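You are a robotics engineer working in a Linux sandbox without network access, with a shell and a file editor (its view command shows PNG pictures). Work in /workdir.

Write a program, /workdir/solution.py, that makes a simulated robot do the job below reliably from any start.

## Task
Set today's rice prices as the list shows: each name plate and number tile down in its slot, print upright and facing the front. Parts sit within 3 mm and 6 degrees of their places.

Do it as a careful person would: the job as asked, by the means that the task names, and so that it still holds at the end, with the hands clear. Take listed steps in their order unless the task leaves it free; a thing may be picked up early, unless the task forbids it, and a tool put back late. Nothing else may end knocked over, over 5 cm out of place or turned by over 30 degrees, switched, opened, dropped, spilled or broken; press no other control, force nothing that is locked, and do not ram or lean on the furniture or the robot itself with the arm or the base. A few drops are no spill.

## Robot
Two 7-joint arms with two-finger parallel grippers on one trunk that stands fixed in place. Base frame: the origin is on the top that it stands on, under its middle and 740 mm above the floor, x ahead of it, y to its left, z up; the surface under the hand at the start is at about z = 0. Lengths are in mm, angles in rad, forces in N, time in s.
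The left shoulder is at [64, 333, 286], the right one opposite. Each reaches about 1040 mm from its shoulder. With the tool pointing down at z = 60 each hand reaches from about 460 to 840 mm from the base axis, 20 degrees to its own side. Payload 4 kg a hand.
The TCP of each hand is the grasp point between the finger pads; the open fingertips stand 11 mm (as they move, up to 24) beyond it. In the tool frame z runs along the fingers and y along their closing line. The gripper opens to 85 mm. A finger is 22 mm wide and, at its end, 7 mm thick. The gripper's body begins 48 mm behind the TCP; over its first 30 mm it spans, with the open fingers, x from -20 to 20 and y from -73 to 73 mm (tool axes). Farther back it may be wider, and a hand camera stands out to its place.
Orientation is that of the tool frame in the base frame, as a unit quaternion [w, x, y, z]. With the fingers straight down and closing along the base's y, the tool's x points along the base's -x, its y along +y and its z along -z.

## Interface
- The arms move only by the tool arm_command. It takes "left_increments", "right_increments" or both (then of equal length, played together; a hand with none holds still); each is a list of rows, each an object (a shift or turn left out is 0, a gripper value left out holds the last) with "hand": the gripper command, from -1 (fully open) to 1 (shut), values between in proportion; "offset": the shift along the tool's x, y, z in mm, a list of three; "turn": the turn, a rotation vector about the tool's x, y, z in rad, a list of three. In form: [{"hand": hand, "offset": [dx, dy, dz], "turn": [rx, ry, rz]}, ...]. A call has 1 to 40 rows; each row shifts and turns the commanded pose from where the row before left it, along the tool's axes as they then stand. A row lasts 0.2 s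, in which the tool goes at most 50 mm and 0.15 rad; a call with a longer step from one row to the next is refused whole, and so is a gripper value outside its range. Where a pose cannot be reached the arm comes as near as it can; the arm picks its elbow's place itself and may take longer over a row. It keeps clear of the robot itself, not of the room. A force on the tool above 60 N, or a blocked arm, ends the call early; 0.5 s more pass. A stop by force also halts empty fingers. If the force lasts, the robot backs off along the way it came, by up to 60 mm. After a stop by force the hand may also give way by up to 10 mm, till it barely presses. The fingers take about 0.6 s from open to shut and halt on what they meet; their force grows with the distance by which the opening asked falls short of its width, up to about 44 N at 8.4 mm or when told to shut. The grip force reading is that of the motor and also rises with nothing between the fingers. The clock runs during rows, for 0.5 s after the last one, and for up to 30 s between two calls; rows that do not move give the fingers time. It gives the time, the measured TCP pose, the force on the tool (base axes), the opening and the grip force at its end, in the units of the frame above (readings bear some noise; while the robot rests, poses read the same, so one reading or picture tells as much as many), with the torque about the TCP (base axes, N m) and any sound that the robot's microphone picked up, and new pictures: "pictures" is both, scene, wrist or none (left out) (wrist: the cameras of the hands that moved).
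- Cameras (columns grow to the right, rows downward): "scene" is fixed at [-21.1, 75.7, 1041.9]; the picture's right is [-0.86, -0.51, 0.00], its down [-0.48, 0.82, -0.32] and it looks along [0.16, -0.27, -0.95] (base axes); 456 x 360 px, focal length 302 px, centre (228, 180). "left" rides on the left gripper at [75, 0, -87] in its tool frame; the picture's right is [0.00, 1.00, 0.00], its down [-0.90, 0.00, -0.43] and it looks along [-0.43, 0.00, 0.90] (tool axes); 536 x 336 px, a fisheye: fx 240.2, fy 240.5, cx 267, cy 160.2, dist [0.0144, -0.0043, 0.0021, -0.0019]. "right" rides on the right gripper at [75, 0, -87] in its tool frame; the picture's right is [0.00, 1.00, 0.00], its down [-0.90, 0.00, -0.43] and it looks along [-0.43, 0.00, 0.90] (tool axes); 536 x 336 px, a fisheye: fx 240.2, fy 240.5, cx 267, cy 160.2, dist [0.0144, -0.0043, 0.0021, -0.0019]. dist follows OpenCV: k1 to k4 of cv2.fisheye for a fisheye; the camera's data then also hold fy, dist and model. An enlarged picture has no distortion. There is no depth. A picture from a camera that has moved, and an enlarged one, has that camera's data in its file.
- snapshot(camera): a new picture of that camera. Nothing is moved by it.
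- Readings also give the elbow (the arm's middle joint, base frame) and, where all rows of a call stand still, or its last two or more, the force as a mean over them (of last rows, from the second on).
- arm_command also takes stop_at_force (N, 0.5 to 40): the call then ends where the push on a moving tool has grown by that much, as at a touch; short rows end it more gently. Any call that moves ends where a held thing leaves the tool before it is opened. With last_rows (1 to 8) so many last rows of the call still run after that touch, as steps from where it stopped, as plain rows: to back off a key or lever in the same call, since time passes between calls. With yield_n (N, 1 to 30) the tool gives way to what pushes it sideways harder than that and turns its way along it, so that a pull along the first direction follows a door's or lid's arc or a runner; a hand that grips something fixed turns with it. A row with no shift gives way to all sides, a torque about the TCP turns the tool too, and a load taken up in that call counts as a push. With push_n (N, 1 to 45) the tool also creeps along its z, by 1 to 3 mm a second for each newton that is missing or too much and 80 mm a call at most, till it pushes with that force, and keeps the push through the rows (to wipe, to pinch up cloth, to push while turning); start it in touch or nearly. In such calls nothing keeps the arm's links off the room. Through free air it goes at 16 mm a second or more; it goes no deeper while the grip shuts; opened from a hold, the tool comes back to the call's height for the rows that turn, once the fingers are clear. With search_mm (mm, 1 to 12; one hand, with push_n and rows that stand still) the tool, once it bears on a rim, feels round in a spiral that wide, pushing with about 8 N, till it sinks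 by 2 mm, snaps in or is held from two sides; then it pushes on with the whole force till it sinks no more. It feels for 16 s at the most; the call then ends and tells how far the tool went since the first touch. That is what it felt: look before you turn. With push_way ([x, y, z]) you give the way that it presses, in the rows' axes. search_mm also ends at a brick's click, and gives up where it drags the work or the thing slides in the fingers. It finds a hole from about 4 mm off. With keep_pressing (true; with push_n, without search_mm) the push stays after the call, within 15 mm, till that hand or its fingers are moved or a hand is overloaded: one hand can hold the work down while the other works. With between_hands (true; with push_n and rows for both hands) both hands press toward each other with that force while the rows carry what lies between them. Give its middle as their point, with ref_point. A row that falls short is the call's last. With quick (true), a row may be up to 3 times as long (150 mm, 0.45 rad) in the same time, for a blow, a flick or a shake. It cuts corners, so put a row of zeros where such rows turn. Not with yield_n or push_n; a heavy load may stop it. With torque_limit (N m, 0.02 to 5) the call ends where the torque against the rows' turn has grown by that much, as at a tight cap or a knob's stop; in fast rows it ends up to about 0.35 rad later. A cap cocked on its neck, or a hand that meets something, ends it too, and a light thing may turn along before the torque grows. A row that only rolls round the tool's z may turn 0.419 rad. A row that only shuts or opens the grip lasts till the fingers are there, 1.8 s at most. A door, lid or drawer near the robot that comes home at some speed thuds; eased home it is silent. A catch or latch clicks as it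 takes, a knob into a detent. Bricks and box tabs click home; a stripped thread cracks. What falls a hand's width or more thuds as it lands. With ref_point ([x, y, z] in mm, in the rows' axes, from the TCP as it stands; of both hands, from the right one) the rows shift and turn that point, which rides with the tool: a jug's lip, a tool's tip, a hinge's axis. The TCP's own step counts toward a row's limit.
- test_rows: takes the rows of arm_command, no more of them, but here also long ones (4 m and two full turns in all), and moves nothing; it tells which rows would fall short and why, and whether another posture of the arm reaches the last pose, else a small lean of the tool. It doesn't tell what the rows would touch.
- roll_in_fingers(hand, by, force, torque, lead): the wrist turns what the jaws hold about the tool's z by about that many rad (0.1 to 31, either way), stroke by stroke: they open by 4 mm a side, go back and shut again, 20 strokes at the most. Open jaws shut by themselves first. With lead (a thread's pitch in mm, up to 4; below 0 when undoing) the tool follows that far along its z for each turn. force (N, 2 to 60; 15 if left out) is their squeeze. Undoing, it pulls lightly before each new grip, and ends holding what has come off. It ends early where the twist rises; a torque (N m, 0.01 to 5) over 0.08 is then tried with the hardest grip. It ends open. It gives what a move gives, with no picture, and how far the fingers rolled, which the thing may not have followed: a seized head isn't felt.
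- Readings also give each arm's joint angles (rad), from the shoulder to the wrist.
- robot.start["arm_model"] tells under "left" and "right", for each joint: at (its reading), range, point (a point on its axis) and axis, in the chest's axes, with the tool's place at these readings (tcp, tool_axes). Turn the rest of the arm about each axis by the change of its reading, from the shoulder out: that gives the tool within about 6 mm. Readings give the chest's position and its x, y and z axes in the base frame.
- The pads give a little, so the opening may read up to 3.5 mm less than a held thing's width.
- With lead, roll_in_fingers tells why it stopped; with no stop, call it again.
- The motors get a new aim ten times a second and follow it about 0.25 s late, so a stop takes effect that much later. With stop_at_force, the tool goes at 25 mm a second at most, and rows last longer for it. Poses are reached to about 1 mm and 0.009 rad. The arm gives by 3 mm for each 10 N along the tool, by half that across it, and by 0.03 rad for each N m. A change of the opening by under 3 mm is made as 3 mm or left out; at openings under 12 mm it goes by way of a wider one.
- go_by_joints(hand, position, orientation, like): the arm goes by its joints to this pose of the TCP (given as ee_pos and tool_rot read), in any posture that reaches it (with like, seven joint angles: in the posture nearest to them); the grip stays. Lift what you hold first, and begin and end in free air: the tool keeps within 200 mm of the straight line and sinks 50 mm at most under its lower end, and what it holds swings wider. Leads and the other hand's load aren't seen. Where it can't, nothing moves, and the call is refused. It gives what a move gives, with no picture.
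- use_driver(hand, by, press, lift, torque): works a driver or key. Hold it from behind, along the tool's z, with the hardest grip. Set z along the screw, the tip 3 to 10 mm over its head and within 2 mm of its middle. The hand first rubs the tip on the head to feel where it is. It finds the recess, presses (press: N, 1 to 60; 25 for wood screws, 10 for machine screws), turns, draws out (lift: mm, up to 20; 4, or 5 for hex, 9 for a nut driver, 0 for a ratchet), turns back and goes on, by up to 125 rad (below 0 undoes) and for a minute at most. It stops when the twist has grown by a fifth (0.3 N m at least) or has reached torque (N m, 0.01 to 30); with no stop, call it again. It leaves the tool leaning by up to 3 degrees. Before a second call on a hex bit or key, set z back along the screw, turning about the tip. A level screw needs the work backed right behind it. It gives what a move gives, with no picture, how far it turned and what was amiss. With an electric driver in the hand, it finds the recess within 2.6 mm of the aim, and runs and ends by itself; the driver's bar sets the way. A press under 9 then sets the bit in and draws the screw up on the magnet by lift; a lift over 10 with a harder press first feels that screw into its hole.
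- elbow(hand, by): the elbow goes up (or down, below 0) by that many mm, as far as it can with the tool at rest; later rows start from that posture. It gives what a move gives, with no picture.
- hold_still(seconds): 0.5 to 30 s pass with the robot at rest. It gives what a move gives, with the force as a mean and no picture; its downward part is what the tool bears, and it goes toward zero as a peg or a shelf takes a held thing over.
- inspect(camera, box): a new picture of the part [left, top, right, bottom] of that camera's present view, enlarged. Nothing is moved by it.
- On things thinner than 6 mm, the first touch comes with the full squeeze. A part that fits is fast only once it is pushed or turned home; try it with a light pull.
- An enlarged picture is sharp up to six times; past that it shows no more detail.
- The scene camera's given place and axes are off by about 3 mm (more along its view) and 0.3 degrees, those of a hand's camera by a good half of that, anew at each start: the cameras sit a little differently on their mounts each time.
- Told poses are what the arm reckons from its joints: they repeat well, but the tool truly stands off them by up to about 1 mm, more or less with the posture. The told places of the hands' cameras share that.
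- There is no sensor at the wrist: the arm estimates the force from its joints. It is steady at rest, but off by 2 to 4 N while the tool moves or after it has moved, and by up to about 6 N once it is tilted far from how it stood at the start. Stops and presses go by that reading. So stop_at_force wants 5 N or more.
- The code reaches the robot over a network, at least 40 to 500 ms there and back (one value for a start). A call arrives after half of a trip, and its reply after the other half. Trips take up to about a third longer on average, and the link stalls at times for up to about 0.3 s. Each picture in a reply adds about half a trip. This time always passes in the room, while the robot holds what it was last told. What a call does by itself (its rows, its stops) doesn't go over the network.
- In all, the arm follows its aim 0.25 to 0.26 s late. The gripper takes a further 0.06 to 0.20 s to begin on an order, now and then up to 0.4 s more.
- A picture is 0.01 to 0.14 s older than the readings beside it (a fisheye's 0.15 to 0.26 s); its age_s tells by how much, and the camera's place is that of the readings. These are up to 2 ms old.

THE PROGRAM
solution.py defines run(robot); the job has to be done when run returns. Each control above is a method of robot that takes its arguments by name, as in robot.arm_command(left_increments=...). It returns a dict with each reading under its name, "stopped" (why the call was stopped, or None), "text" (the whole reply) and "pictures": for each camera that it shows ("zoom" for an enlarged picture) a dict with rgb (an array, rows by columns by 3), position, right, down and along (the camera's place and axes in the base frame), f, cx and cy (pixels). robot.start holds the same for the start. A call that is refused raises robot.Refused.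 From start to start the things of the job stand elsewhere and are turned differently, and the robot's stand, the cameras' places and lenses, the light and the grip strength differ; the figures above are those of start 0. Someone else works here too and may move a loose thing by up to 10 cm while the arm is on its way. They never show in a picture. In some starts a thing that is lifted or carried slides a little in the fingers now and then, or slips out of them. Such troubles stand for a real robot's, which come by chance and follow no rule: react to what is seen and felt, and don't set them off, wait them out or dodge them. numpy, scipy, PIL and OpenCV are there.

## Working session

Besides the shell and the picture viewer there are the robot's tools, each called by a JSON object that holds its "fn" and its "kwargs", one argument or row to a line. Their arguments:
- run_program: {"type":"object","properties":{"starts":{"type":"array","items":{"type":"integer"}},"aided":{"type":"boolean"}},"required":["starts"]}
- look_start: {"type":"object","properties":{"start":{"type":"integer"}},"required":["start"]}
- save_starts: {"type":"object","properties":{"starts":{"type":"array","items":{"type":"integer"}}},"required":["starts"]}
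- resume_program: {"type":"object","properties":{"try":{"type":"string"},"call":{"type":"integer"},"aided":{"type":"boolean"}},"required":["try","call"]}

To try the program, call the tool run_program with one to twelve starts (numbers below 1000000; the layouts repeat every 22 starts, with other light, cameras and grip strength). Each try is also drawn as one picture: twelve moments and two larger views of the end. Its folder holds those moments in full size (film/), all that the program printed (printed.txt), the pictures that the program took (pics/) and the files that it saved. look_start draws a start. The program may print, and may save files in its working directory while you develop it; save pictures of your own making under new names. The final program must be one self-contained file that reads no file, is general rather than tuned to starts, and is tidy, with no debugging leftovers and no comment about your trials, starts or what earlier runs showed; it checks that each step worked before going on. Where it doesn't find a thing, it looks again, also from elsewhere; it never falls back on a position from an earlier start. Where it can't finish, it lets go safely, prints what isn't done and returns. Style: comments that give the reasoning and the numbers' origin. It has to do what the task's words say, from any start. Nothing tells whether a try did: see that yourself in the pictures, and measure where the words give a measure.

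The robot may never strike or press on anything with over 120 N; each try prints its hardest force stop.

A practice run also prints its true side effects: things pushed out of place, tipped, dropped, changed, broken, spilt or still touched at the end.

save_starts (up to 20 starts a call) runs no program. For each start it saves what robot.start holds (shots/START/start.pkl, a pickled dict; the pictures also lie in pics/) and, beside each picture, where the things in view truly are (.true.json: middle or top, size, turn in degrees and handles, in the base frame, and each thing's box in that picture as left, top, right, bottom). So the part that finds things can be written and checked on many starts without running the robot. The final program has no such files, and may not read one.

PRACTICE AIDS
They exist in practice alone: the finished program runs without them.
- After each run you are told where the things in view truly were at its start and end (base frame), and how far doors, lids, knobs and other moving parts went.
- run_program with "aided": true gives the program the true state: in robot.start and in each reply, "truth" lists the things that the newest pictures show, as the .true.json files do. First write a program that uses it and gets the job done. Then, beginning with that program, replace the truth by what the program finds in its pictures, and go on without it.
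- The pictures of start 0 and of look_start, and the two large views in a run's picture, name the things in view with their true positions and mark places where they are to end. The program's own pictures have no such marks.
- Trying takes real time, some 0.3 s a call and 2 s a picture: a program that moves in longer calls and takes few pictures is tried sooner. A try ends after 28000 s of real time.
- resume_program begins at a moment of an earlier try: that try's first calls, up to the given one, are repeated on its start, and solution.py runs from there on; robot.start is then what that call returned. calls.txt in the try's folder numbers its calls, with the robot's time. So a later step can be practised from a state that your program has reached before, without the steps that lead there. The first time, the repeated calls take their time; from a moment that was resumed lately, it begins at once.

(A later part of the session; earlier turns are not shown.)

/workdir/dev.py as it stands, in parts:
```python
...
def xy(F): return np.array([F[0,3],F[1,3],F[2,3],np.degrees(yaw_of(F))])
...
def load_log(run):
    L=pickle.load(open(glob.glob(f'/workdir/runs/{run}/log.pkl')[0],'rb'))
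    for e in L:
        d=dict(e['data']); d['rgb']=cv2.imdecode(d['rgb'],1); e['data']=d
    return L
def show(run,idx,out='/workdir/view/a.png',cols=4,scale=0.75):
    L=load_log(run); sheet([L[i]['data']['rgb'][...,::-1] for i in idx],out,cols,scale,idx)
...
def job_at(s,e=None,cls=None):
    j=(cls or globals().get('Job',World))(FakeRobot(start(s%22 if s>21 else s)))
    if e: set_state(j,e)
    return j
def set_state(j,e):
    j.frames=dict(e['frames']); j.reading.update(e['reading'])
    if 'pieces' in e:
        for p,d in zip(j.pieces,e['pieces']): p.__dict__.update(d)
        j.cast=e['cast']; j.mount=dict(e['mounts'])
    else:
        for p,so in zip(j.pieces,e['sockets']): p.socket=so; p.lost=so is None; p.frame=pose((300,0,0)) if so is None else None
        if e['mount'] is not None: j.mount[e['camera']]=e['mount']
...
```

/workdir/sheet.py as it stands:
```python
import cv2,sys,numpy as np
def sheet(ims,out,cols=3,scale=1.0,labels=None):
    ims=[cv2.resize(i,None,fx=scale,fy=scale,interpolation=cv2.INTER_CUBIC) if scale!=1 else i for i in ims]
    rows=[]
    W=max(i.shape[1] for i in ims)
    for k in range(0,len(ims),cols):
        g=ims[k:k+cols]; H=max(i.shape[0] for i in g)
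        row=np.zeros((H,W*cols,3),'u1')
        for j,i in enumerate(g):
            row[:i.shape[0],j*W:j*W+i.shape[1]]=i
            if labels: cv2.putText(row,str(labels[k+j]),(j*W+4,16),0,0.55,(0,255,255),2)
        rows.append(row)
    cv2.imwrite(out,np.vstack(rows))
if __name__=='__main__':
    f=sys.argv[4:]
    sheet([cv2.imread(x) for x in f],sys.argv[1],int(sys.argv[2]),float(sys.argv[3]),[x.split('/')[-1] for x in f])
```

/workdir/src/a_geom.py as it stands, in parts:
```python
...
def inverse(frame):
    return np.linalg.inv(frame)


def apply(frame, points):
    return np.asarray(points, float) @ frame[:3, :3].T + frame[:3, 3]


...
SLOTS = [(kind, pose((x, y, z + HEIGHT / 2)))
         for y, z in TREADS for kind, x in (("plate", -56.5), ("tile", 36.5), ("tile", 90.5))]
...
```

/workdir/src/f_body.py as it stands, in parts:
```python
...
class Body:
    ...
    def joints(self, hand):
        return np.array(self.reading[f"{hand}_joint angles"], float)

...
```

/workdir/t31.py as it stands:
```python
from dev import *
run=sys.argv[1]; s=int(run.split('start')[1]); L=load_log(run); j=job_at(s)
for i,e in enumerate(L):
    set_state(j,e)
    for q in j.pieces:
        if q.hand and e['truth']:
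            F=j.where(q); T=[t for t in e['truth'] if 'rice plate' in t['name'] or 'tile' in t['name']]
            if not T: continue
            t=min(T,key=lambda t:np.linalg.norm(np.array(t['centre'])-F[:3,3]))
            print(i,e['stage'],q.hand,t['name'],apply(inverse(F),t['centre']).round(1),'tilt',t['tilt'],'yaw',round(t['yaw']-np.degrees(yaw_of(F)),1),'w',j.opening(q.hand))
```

View /workdir/runs/012_start2/film.png

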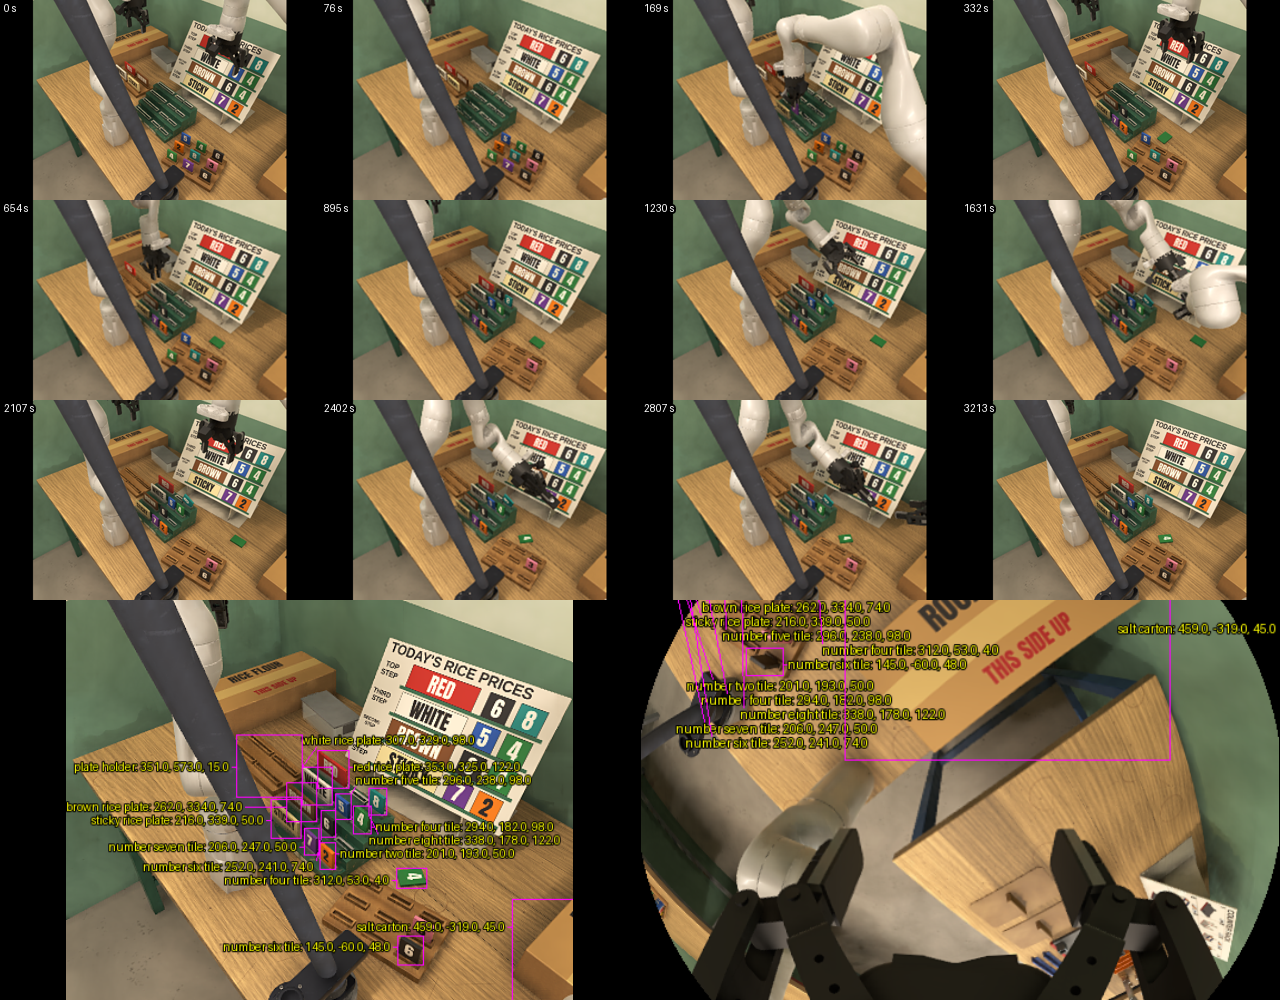

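```bash
cd /workdir && grep -v "stops so far: 1, the hardest at 67 N'\]$" runs/012_start2/out.txt | cut -c1-160 | grep -v "  top \|measure (\|^tile from\|refused\|\] put\|^plate from" | sed 's/stopped in row \([0-9]*\).*/STOP/' | awk '/c463 p76/{f=1} f' | grep -v "SHOW$" | grep -v "fit 0.[3-9].*tilt 0/[0-9]$" | head -75; grep -n "c46[3-6] " runs/012_start2/out.txt | cut -c1-200 | head -8
```

```text
[1028s c478 p77]   fit 0.04 [-0.6 -3.5 -1. ] [-4.9 -0.4  0.5] | true number four tile [1.3 3.3 1.1] tilt 150/148
[1028s c478 p77] TROUBLE tile from seat 8: it cannot be made out in the fingers
[1060s c490 p78]   fit 0.38 [ 0.1 -0.7 -0.2] [-1.7  0.2 -0.1] | true number four tile [ 0.3  0.4 -0.3] tilt 158/157
[1060s c490 p78]   gauged ['right'] against [ 0. 72. 14. 72.] | true number four tile [ 0.4  0.4 -0.3] tilt 158/157
[1060s c490 p78] HAND OVER
[1085s c496 p78] HAND OVER
[1085s c497 p78] HAND OVER
[1085s c498 p78] HAND OVER
[1085s c499 p78] HAND OVER
[1085s c500 p78] HAND OVER
[1085s c501 p78] HAND OVER
[1085s c502 p78] HAND OVER
[1085s c503 p78] HAND OVER
[1085s c504 p78] HAND OVER
[1085s c505 p78] HAND OVER
[1085s c506 p78] HAND OVER
[1085s c507 p78] HAND OVER
[1221s c510 p78]   feel short 71.3 [ 66.7   0.9 -25.1] [ 0.3 -0.1  0.3] f [-1.0, -0.4, 1.5] STOP
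[1225s c512 p78] SEARCH from [343.29 231.47 121.8 ]
[1278s c537 p84]   best_pose near [348.29 327.47 123.  ] n 3: 0.47 at [343.89 233.71 123.2 ] up [ 0.01 -0.01  1.  ] | true number six tile [ 0.7  0.2 -1.2] tilt
[1278s c537 p84] LOCATED None against [ 0. 18. 12. 18.] | true number six tile [ 0.7  0.2 -1.2] tilt 1/1
[1278s c537 p84] --- take tile from seat 3 left cost 0.3 grip at [ 0.  0. 20.] way [ 0.  0. -1.] closing [0. 1. 0.]
[1291s c541 p85]   fit 0.45 [-0.7  0.3  1.2] [-0.8  1.2 -1.1] | true number six tile [ 1.4 -0.1 -2.4] tilt 1/1
[1298s c545 p85]   feel short 0.4 [ 0.1 -0.3 -0.2] [-0.1 -0.2  0. ] f [-1.5, -2.4, 3.5] None
[1310s c554 p86]   feel short 13.7 [  2.3  -0.9 -13.5] [ 0.2  0.6 -0.2] f [-1.6, 3.3, 3.8] STOP
   reply arm_command STOP
[1316s c555 p86]   insert False at [-0.89  3.53 11.08]
[1318s c556 p86] TROUBLE tile from seat 3: it did not go into the socket
[1340s c564 p87]   fit 0.34 [ 2.1 -0.6 -2.5] [-0.5  0.   0.3] | true number six tile [-1.8  0.5  0.1] tilt 67/67
[1340s c564 p87]   gauged ['right'] against [ 0. 18. 12. 18.] | true number six tile [-1.8 -0.1  0.1] tilt 67/67
[1368s c577 p88]   feel short 13.2 [  0.9  -0.8 -13.1] [ 0.4  0.1 -0.1] f [0.1, -0.5, 2.3] STOP
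   reply arm_command STOP
[1375s c578 p88]   insert False at [-0.45  1.91 10.22]
[1377s c579 p88] TROUBLE tile from seat 3: it did not go into the socket
[1399s c587 p89]   fit 0.36 [-1.5 -0.5 -3.2] [-0.3  0.9  0. ] | true number six tile [-0.4  0.7  0.4] tilt 49/49
[1399s c587 p89]   gauged ['right'] against [  0. 117. 111. 117.] | true number six tile [-0.4  0.3  0.4] tilt 49/49
[1423s c597 p90]   feel short 12.7 [  1.5  -0.1 -12.6] [ 0.1  0.5 -0.1] f [-0.4, 3.3, 4.7] STOP
   reply arm_command STOP
[1430s c598 p90]   insert False at [-0.11  4.02 10.11]
[1432s c599 p90] TROUBLE tile from seat 3: it did not go into the socket
[1452s c608 p91]   fit 0.33 [ 1.9 -1.2  1.1] [-0.2 -1.3  0. ] | true number six tile [-2.   1.4 -0.5] tilt 67/67
[1452s c608 p91] TROUBLE tile from seat 3: it cannot be made out in the fingers
[1482s c622 p92]   fit 0.10 [-8.1  0.2  4.2] [-0.3  0.9  0.1] | true number six tile [ 8.  -0.1 -3.5] tilt 67/67
[1482s c622 p92] TROUBLE tile from seat 3: it cannot be made out in the fingers
[1516s c637 p93]   fit 0.50 [ 0.5 -1.   0.1] [-0.3 -1.3  0.2] | true number six tile [0.  0.9 0.7] tilt 49/49
[1516s c637 p93]   gauged ['right'] against [  0. 216. 210. 216.] | true number six tile [ 0.  -0.1  0.7] tilt 49/49
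[1540s c646 p94]   feel short 17.8 [  1.3   0.3 -17.8] [0.1 0.2 0.1] f [0.8, -0.1, 2.2] STOP
   reply arm_command STOP
[1548s c647 p94]   insert False at [ 1.85  0.16 14.47]
[1550s c648 p94] TROUBLE tile from seat 3: it did not go into the socket
[1572s c656 p95]   fit 0.37 [-0.5 -1.2 -5.1] [-0.5  2.5  0. ] | true number six tile [0.1 1.5 0.4] tilt 49/50
[1572s c656 p95]   gauged ['right'] against [  0. 315. 309. 315.] | true number six tile [0.1 0.3 0.4] tilt 49/49
[1596s c666 p96]   feel short 12.4 [  1.3  -0.  -12.4] [-0.   0.6 -0.2] f [0.7, 1.8, 2.8] STOP
[1614s c667 p96]   insert False at [1.05 2.49 8.31]
[1615s c668 p96] TROUBLE tile from seat 3: it did not go into the socket
[1632s c675 p97]   fit 0.00 [ 0.8 -1.1  2.5] [ 1.2  0.9 -0.2] | true number six tile [-1.7  0.9 -0.6] tilt 47/46
[1632s c675 p97] TROUBLE tile from seat 3: it cannot be made out in the fingers
[1660s c688 p98]   fit 0.00 [ -9.6  -1.3 -18.2] [-0.  -8.3  0. ] | true number six tile [12.2  1.5 18.8] tilt 67/67
[1660s c688 p98] TROUBLE tile from seat 3: it cannot be made out in the fingers
[1690s c702 p99]   fit 0.00 [ -9.8  -1.  -18.2] [-0.1 -8.  -0. ] | true number six tile [12.2  1.  18.8] tilt 67/67
[1690s c702 p99] TROUBLE tile from seat 3: it cannot be made out in the fingers
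[1721s c716 p100]   fit 0.04 [ -8.3  -2.9 -14.4] [  0.4 -15.1   0.1] | true number six tile [11.9  3.  13.8] tilt 67/66
[1721s c716 p100] TROUBLE tile from seat 3: it cannot be made out in the fingers
[1752s c729 p101]   fit 0.00 [-0.7 -0.8  0.5] [ 1.   2.4 -0.2] | true number six tile [-0.9  1.2 -0.6] tilt 47/45
[1752s c729 p101] TROUBLE tile from seat 3: it cannot be made out in the fingers
[1783s c742 p102]   fit 0.54 [-1.  -0.6 -0. ] [-0.6  2.3  0.2] | true number six tile [-0.9  0.4 -0.2] tilt 49/50
[1783s c742 p102]   gauged ['right'] against [  0. 414. 408. 414.] | true number six tile [-0.9 -0.1 -0.2] tilt 49/49
[1809s c753 p103]   feel short 13.6 [  0.5   0.  -13.6] [ 0.   0.5 -0.2] f [1.2, 1.4, 3.2] STOP
[1826s c754 p103]   insert False at [6.01 0.11 9.84]
[1829s c756 p103] TROUBLE tile from seat 3: it did not go into the socket
[1851s c764 p104]   fit 0.55 [-0.7 -0.4  1. ] [-0.3  2.6  0.3] | true number six tile [-0.2  0.5 -0.9] tilt 49/50
[1851s c764 p104]   gauged ['right'] against [  0. 513. 507. 513.] | true number six tile [-0.2  0.1 -0.9] tilt 49/49
[1876s c774 p105]   feel short 13.2 [ -0.6  -0.1 -13.2] [ 0.3  0.7 -0.1] f [-1.6, 3.3, 5.1] STOP
[1893s c775 p105]   insert False at [ 0.53 -0.55  8.46]
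[1894s c776 p105] TROUBLE tile from seat 3: it did not go into the socket
406:[1000s c463 p76]    CALL go_by_joints: go_by_joints was refused: it found no way there; nothing moved
408:[1000s c463 p76] TROUBLE tile from seat 8: go_by_joints was refused: it found no way there; nothing moved
410:[1000s c463 p76] SHOW
411:[1000s c464 p76]    CALL go_by_joints: go_by_joints was refused: it found no way there; nothing moved
413:[1000s c464 p76] TROUBLE tile from seat 8: go_by_joints was refused: it found no way there; nothing moved
415:[1000s c464 p76] SHOW
416:[1000s c465 p76]    CALL go_by_joints: go_by_joints was refused: it found no way there; nothing moved
418:[1000s c465 p76] TROUBLE tile from seat 8: go_by_joints was refused: it found no way there; nothing moved
```

```bash
cd /workdir && grep -n -B6 -A3 "passed its limit" runs/012_start2/out.txt | cut -c1-200 | head -30; grep "measure (" runs/012_start2/out.txt | sed -n '24,34p' | cut -c1-150; OMP_NUM_THREADS=1 python3 -c "
from dev import *
show('012_start2',[35,36,37,38,39,75,77,78,87,92,97,98,86,88,90,65],cols=4,scale=0.66)"
```

```text
142-[520s c245 p39]    CALL go_by_joints: go_by_joints was refused: it found no way there; nothing moved
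143-[520s c245 p39] TROUBLE tile from seat 8: go_by_joints was refused: it found no way there; nothing moved
144-tile from seat 8: go_by_joints was refused: it found no way there; nothing moved
145-[520s c245 p39] put ('tile', 7) left
146-[520s c246 p39]    CALL go_by_joints: go_by_joints was refused: it found no way there; nothing moved
147-[537s c248 p39]   feel short 22.3 [  0.   12.7 -18.4] [0.1 0.1 0. ] f [-0.4, -1.1, 4.0] stopped in row 20 (left hand): the force on the tool changed by as much as was asked; the commanded pose now
148:   reply arm_command stopped in row 7 (left hand): the force on the tool passed its limit at 67 N (the readings are from after the stop); the commanded pose is now the measured one ['stops so far:
149-[540s c250 p39] --- take plate from seat 1 left cost 1.9 grip at [-1.  0. 20.] way [ 0.17 -0.   -0.98] closing [-0. -1.  0.]
150-   reply go_by_joints None ['stops so far: 1, the hardest at 67 N']
151-   reply go_by_joints None ['stops so far: 1, the hardest at 67 N']
[794s c380 p63] measure ('board', 11) moved [ 0.3  0.1 -0. ] [0. 0. 0.] support 0.73
[1303s c550 p86] measure ('board', 10) moved [-0.7  0.9  0.2] [ 0.   0.  -0.2] support 0.77
[1361s c573 p88] measure ('board', 10) moved [ 0.1 -0.3 -0.1] [0. 0. 0.] support 0.75
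[1419s c595 p90] measure ('board', 10) moved [-0.2  0.1  0. ] [ 0.  0. -0.] support 0.72
[1536s c644 p94] measure ('board', 10) moved [ 0.   0.1 -0. ] [0. 0. 0.] support 0.77
[1592s c664 p96] measure ('board', 10) moved [ 0.2 -0.1  0. ] [ 0.  0. -0.] support 0.76
[1804s c750 p103] measure ('board', 10) moved [-0.1  0.2  0. ] [0. 0. 0.] support 0.74
[1870s c771 p105] measure ('board', 10) moved [ 0.1  0.  -0. ] [ 0.  0. -0.] support 0.74
[1942s c795 p107] measure ('tile', 2) moved [-0.  -0.2  0.2] [ 0.  0. -0.] support 0.60
[2362s c983 p140] measure ('tile', 2) moved [-2.3  1.4 -0.1] [ 0.   0.  -0.4] support 0.52
[2375s c990 p141] measure ('board', 10) moved [ 0.3  0.7 -0.2] [ 0.  0. -0.] support 0.61
```

View /workdir/view/a.png

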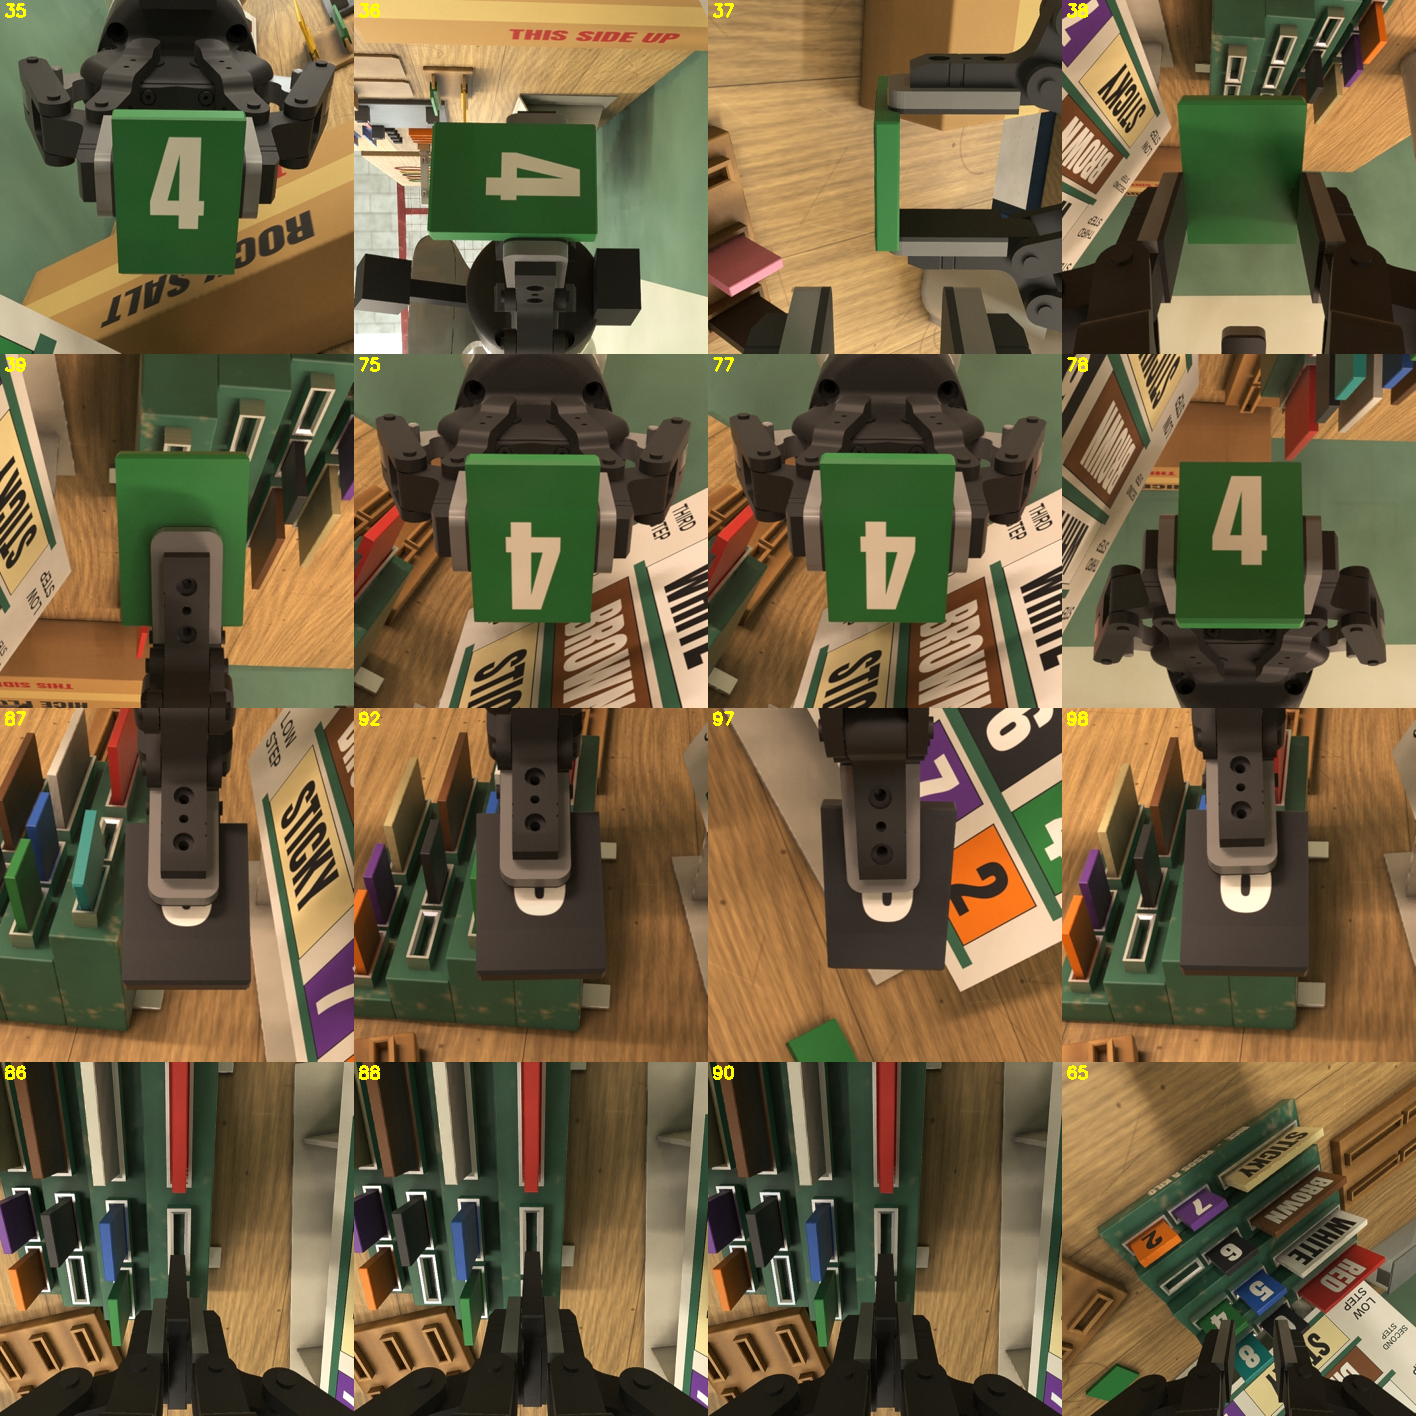

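```bash
cd /workdir && OMP_NUM_THREADS=1 python3 t31.py 012_start2 | grep -v gauge | tail -28; cat > t32.py <<'E'
from dev import *
L=load_log('012_start2'); j=job_at(2)
for i in (60,61,64,65,66,85,86,88,90,94,96,103,105,141):
    e=L[i]; set_state(j,e); B=j.frames['board']; out=[]
    for t in e['truth']:
        if 'rice plate' in t['name'] or 'tile' in t['name']:
            c=apply(inverse(B),t['centre']); k=np.argmin([np.linalg.norm(c-s[:3,3]) for _,s in SLOTS])
            if np.linalg.norm(c-SLOTS[k][1][:3,3])<6: out.append((k,(c-SLOTS[k][1][:3,3])[:2].round(1)))
    print(i,e['stage'],e['camera'],xy(B),'mean',np.mean([o[1] for o in out],0), ' '.join(f'{k}:{v}' for k,v in sorted(out,key=lambda o:o[0])), j.joints('left'))
E
OMP_NUM_THREADS=1 python3 t32.py; grep -A1 "feel short 1[2-9]" runs/012_start2/out.txt | grep reply | cut -c1-230 | sed 's/; the commanded pose is now the measured one//' | head -20
```

```text
13 measure right sticky rice plate [ 1.8 -0.3  0.9] tilt 0 yaw 0.1 w 6.8
16 measure right number seven tile [-1.1  0.6  0.2] tilt 0 yaw 0.5 w 6.8
19 measure right number two tile [-0.6  0.3 -3.7] tilt 1 yaw 0.2 w 6.8
22 measure right brown rice plate [1.8 0.6 0.5] tilt 0 yaw 0.4 w 6.8
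25 measure right number six tile [-0.7  0.5  0.2] tilt 0 yaw 0.3 w 6.8
48 measure left white rice plate [ 1.2 -0.2 -0.8] tilt 0 yaw -0.4 w 6.8
51 measure right number five tile [-0.2  1.   0.5] tilt 0 yaw 0.0 w 6.8
54 measure right number four tile [-0.3  1.2  0.1] tilt 0 yaw 0.3 w 6.8
57 measure left red rice plate [-0.2 -0.1  0.3] tilt 0 yaw -0.4 w 6.8
60 measure left number six tile [ 0.  -0.9  0.2] tilt 0 yaw 0.1 w 6.8
63 measure left number eight tile [-0.2 -0.6 -0.1] tilt 0 yaw 0.0 w 6.8
86 measure left number six tile [ 0.4 -0.3 -0.7] tilt 0 yaw -0.0 w 6.8
88 measure left number six tile [-0.8 -0.6  0. ] tilt 0 yaw -0.1 w 6.8
90 measure left number six tile [0.3 0.2 0.1] tilt 0 yaw -0.2 w 6.8
94 measure left number six tile [-0.2  0.  -5. ] tilt 1 yaw -0.2 w 6.8
96 measure left number six tile [-0.1 -0.5  0.9] tilt 0 yaw 0.2 w 6.8
103 measure left number six tile [-0.  -0.6 -0.8] tilt 0 yaw -0.1 w 6.8
105 measure left number six tile [-0.2 -0.4 -0.1] tilt 1 yaw -0.1 w 6.8
107 measure left number six tile [-2.2 -0.6 -1.6] tilt 4 yaw 0.4 w 6.8
141 measure left number six tile [ 0.9 -0.6 -3.4] tilt 3 yaw -0.1 w 6.8
143 measure left number six tile [-3.3 -0.3 -4.1] tilt 4 yaw 0.1 w 6.8
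145 measure left number six tile [-1.2  0.1 -0.2] tilt 0 yaw -0.2 w 6.8
151 measure left number six tile [ 0.1 -0.9  0.1] tilt 1 yaw 0.0 w 6.8
157 measure left number six tile [-0.6 -0.8 -3.9] tilt 0 yaw -0.1 w 6.8
161 measure left number six tile [-0.  -0.9 -0.3] tilt 0 yaw 0.1 w 6.8
163 measure left number six tile [-0.5 -0.3 -0.2] tilt 1 yaw 0.2 w 6.8
174 measure left number eight tile [-1.4 -0.6  0.2] tilt 0 yaw 0.1 w 6.8
60 measure left [279.51 275.29  -0.2  -96.08] mean [-0.16 -0.84] 0:[-0.1 -0.9] 1:[-0.6 -1.1] 2:[-0.3 -0.3] 3:[-0.  -0.6] 4:[ 0.5 -0.7] 6:[ 0.2 -1.4] 7:[-0.4 -0.6] 8:[-1.  -0.9] 9:[ 0.3 -1.1] [0.7  0.15 0.18 2.02 0.16 1.05 1.07]
61 measure left [279.31 275.21  -0.18 -96.08] mean [-0.19 -0.59] 0:[-0.2 -0.7] 1:[-0.7 -0.9] 2:[-0.5 -0.2] 3:[-0.1 -0.4] 4:[ 0.4 -0.5] 6:[ 0.1 -1.2] 7:[-0.5 -0.4] 8:[-1.2 -0.7] 9:[ 0.2 -0.9] 10:[0.6 0. ] [0.63 0.15 0.1  2.02 0.17 1.05 1.05]
64 measure left [279.36 274.89  -0.22 -96.05] mean [-0.47 -0.65] 0:[-0.6 -0.8] 1:[-1. -1.] 2:[-0.8 -0.3] 3:[-0.4 -0.5] 4:[ 0.1 -0.6] 6:[-0.2 -1.2] 7:[-0.8 -0.5] 8:[-1.4 -0.8] 9:[-0.1 -0.9] 10:[ 0.3 -0.1] 11:[-0.3 -0.5] [ 0.48  0.14 -0.02  2.03  0.01  0.98  1.18]
65 check left [279.36 274.89  -0.22 -96.05] mean [-0.47 -0.65] 0:[-0.6 -0.8] 1:[-1. -1.] 2:[-0.8 -0.3] 3:[-0.4 -0.5] 4:[ 0.1 -0.6] 6:[-0.2 -1.2] 7:[-0.8 -0.5] 8:[-1.4 -0.8] 9:[-0.1 -0.9] 10:[ 0.3 -0.1] 11:[-0.3 -0.5] [ 1.25  0.07 -0.31  2.29  0.51  1.23  1.89]
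66 check left [278.49 274.71  -0.09 -95.95] mean [-0.75  0.16] 0:[-1.   0.2] 1:[-1.4 -0.2] 2:[-1.2  0.4] 3:[-0.8  0.5] 4:[-0.2  0.2] 6:[-0.4 -0.3] 7:[-1.   0.3] 8:[-1.7 -0.2] 9:[-0.2  0. ] 10:[0.2 0.7] 11:[-0.5  0.2] [ 0.77 -0.35  0.32  2.3   0.17  1.04  2.62]
85 there left [278.39 274.84  -0.2  -95.87] mean [-1.08  0.19] 0:[-0.9  0.4] 1:[-1.4 -0.2] 2:[-1.2  0.4] 3:[-0.7  0.6] 4:[-0.1  0.2] 6:[-0.3 -0.1] 7:[-0.9  0.4] 8:[-1.5 -0.2] 9:[-1.   0.1] 10:[-1.6  0.5] 11:[-2.3  0. ] [ 0.28  0.09 -0.02  2.06 -0.01  0.99 -1.77]
86 measure left [278.39 274.84  -0.2  -95.87] mean [-1.22  0.14] 0:[-0.9  0.4] 1:[-1.4 -0.2] 2:[-1.2  0.4] 3:[-0.7  0.6] 4:[-0.1  0.2] 6:[-0.3 -0.1] 7:[-0.9  0.4] 8:[-1.5 -0.2] 9:[-1.   0.1] 11:[-4.2 -0.2] [ 0.3   0.09 -0.03  2.06  0.    0.99 -1.79]
88 measure left [279.31 275.45   0.01 -96.05] mean [-0.52 -0.66] 0:[-0.  -0.7] 1:[-0.5 -0.9] 2:[-0.3 -0.2] 3:[ 0.1 -0.4] 4:[ 0.6 -0.5] 6:[ 0.3 -1.1] 7:[-0.2 -0.4] 8:[-0.9 -0.7] 9:[-0.5 -0.9] 11:[-3.8 -0.8] [ 0.34  0.09  0.02  2.06  0.    1.   -1.79]
90 measure left [279.04 275.35  -0.04 -96.05] mean [-0.65 -0.4 ] 0:[-0.2 -0.4] 1:[-0.6 -0.6] 2:[-0.4  0.1] 3:[-0.  -0.1] 4:[ 0.5 -0.3] 6:[ 0.2 -0.9] 7:[-0.4 -0.1] 8:[-1.  -0.5] 9:[-0.7 -0.7] 11:[-3.9 -0.5] [ 0.23  0.08 -0.08  2.05 -0.01  1.01 -1.78]
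94 measure left [279.12 275.52  -0.04 -96.05] mean [-0.45 -0.47] 0:[ 0.  -0.5] 1:[-0.4 -0.7] 2:[-0.2  0. ] 3:[ 0.2 -0.2] 4:[ 0.7 -0.3] 6:[ 0.4 -0.9] 7:[-0.2 -0.2] 8:[-0.8 -0.5] 9:[-0.5 -0.8] 11:[-3.7 -0.6] [ 0.27  0.08 -0.06  2.05  0.01  1.01 -1.81]
96 measure left [279.18 275.49  -0.06 -96.05] mean [-0.48 -0.52] 0:[ 0.  -0.5] 1:[-0.5 -0.8] 2:[-0.2 -0. ] 3:[ 0.1 -0.3] 4:[ 0.7 -0.4] 6:[ 0.4 -1. ] 7:[-0.2 -0.2] 8:[-0.9 -0.6] 9:[-0.5 -0.8] 11:[-3.7 -0.6] [ 0.23  0.07 -0.05  2.05 -0.04  1.02 -1.72]
103 measure left [279.08 275.31  -0.05 -96.06] mean [-0.67 -0.45] 0:[-0.2 -0.5] 1:[-0.6 -0.7] 2:[-0.4  0. ] 3:[-0.1 -0.2] 4:[ 0.5 -0.3] 6:[ 0.2 -0.9] 7:[-0.4 -0.1] 8:[-1.1 -0.5] 9:[-0.7 -0.7] 11:[-3.9 -0.6] [ 0.2   0.06 -0.03  2.06 -0.09  1.01 -1.65]
105 measure left [279.3  275.38  -0.04 -96.06] mean [-0.57 -0.66] 0:[-0.1 -0.7] 1:[-0.5 -0.9] 2:[-0.3 -0.2] 3:[ 0.  -0.4] 4:[ 0.6 -0.5] 6:[ 0.3 -1.1] 7:[-0.3 -0.4] 8:[-1.  -0.7] 9:[-0.6 -0.9] 11:[-3.8 -0.8] [ 0.11  0.07 -0.05  2.06 -0.15  1.01 -1.55]
141 measure left [278.9  275.37  -0.06 -96.09] mean [-0.55 -0.13] 0:[-0.1 -0.3] 1:[-0.6 -0.5] 2:[-0.3  0.3] 3:[-0. -0.] 4:[ 0.5 -0.1] 6:[ 0.2 -0.7] 7:[-1.2 -2. ] 8:[0.7 1.9] 9:[-0.7 -0.6] 11:[-4.   0.7] [0.7  0.15 0.18 2.02 0.15 1.06 1.07]
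   reply arm_command stopped in row 3 (right hand): it sank and bears again, or is held from two sides ['the right tool went since the first touch: [-1.2, -0.5, -9.1]', 'stopped in row 3
   reply arm_command stopped in row 3 (left hand): it sank and bears again, or is held from two sides ['the left tool went since the first touch: [-0.5, 1.4, 0.4]', 'stops so far: 1, the
   reply arm_command stopped in row 3 (left hand): it sank and bears again, or is held from two sides ['the left tool went since the first touch: [0.2, 0.9, 0.2]', 'stops so far: 1, the 
   reply arm_command stopped in row 3 (left hand): it sank and bears again, or is held from two sides ['the left tool went since the first touch: [-0.4, 2.1, 0.4]', 'stops so far: 1, the
   reply arm_command stopped in row 3 (left hand): it sank and bears again, or is held from two sides ['the left tool went since the first touch: [1.5, -1.0, -0.4]', 'stops so far: 1, th
   reply arm_command None ['the left tool went since the first touch: [1.0, 0.6, -1.0]', 'stops so far: 1, the hardest at 67 N']
   reply arm_command None ['the left tool went since the first touch: [5.8, -1.1, -0.6]', 'stops so far: 1, the hardest at 67 N']
   reply arm_command None ['the left tool went since the first touch: [0.6, -2.1, -1.9]', 'stops so far: 1, the hardest at 67 N']
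   reply arm_command None ['stops so far: 1, the hardest at 67 N']
   reply arm_command stopped in row 3 (left hand): it sank and bears again, or is held from two sides ['the left tool went since the first touch: [-0.6, 1.2, 0.4]', 'stops so far: 1, the
   reply arm_command stopped in row 3 (left hand): it sank and bears again, or is held from two sides ['the left tool went since the first touch: [0.6, -3.7, -2.3]', 'stops so far: 1, th
   reply arm_command stopped in row 3 (left hand): it sank and bears again, or is held from two sides ['the left tool went since the first touch: [-0.6, 1.9, 0.1]', 'stops so far: 1, the
   reply arm_command None ['the left tool went since the first touch: [-1.3, -1.7, -1.9]', 'stops so far: 1, the hardest at 67 N']
   reply arm_command None ['the left tool went since the first touch: [2.3, -0.5, -1.0]', 'stops so far: 1, the hardest at 67 N']
   reply arm_command stopped in row 3 (left hand): it sank and bears again, or is held from two sides ['the left tool went since the first touch: [0.9, -1.4, -0.2]', 'stops so far: 1, th
```

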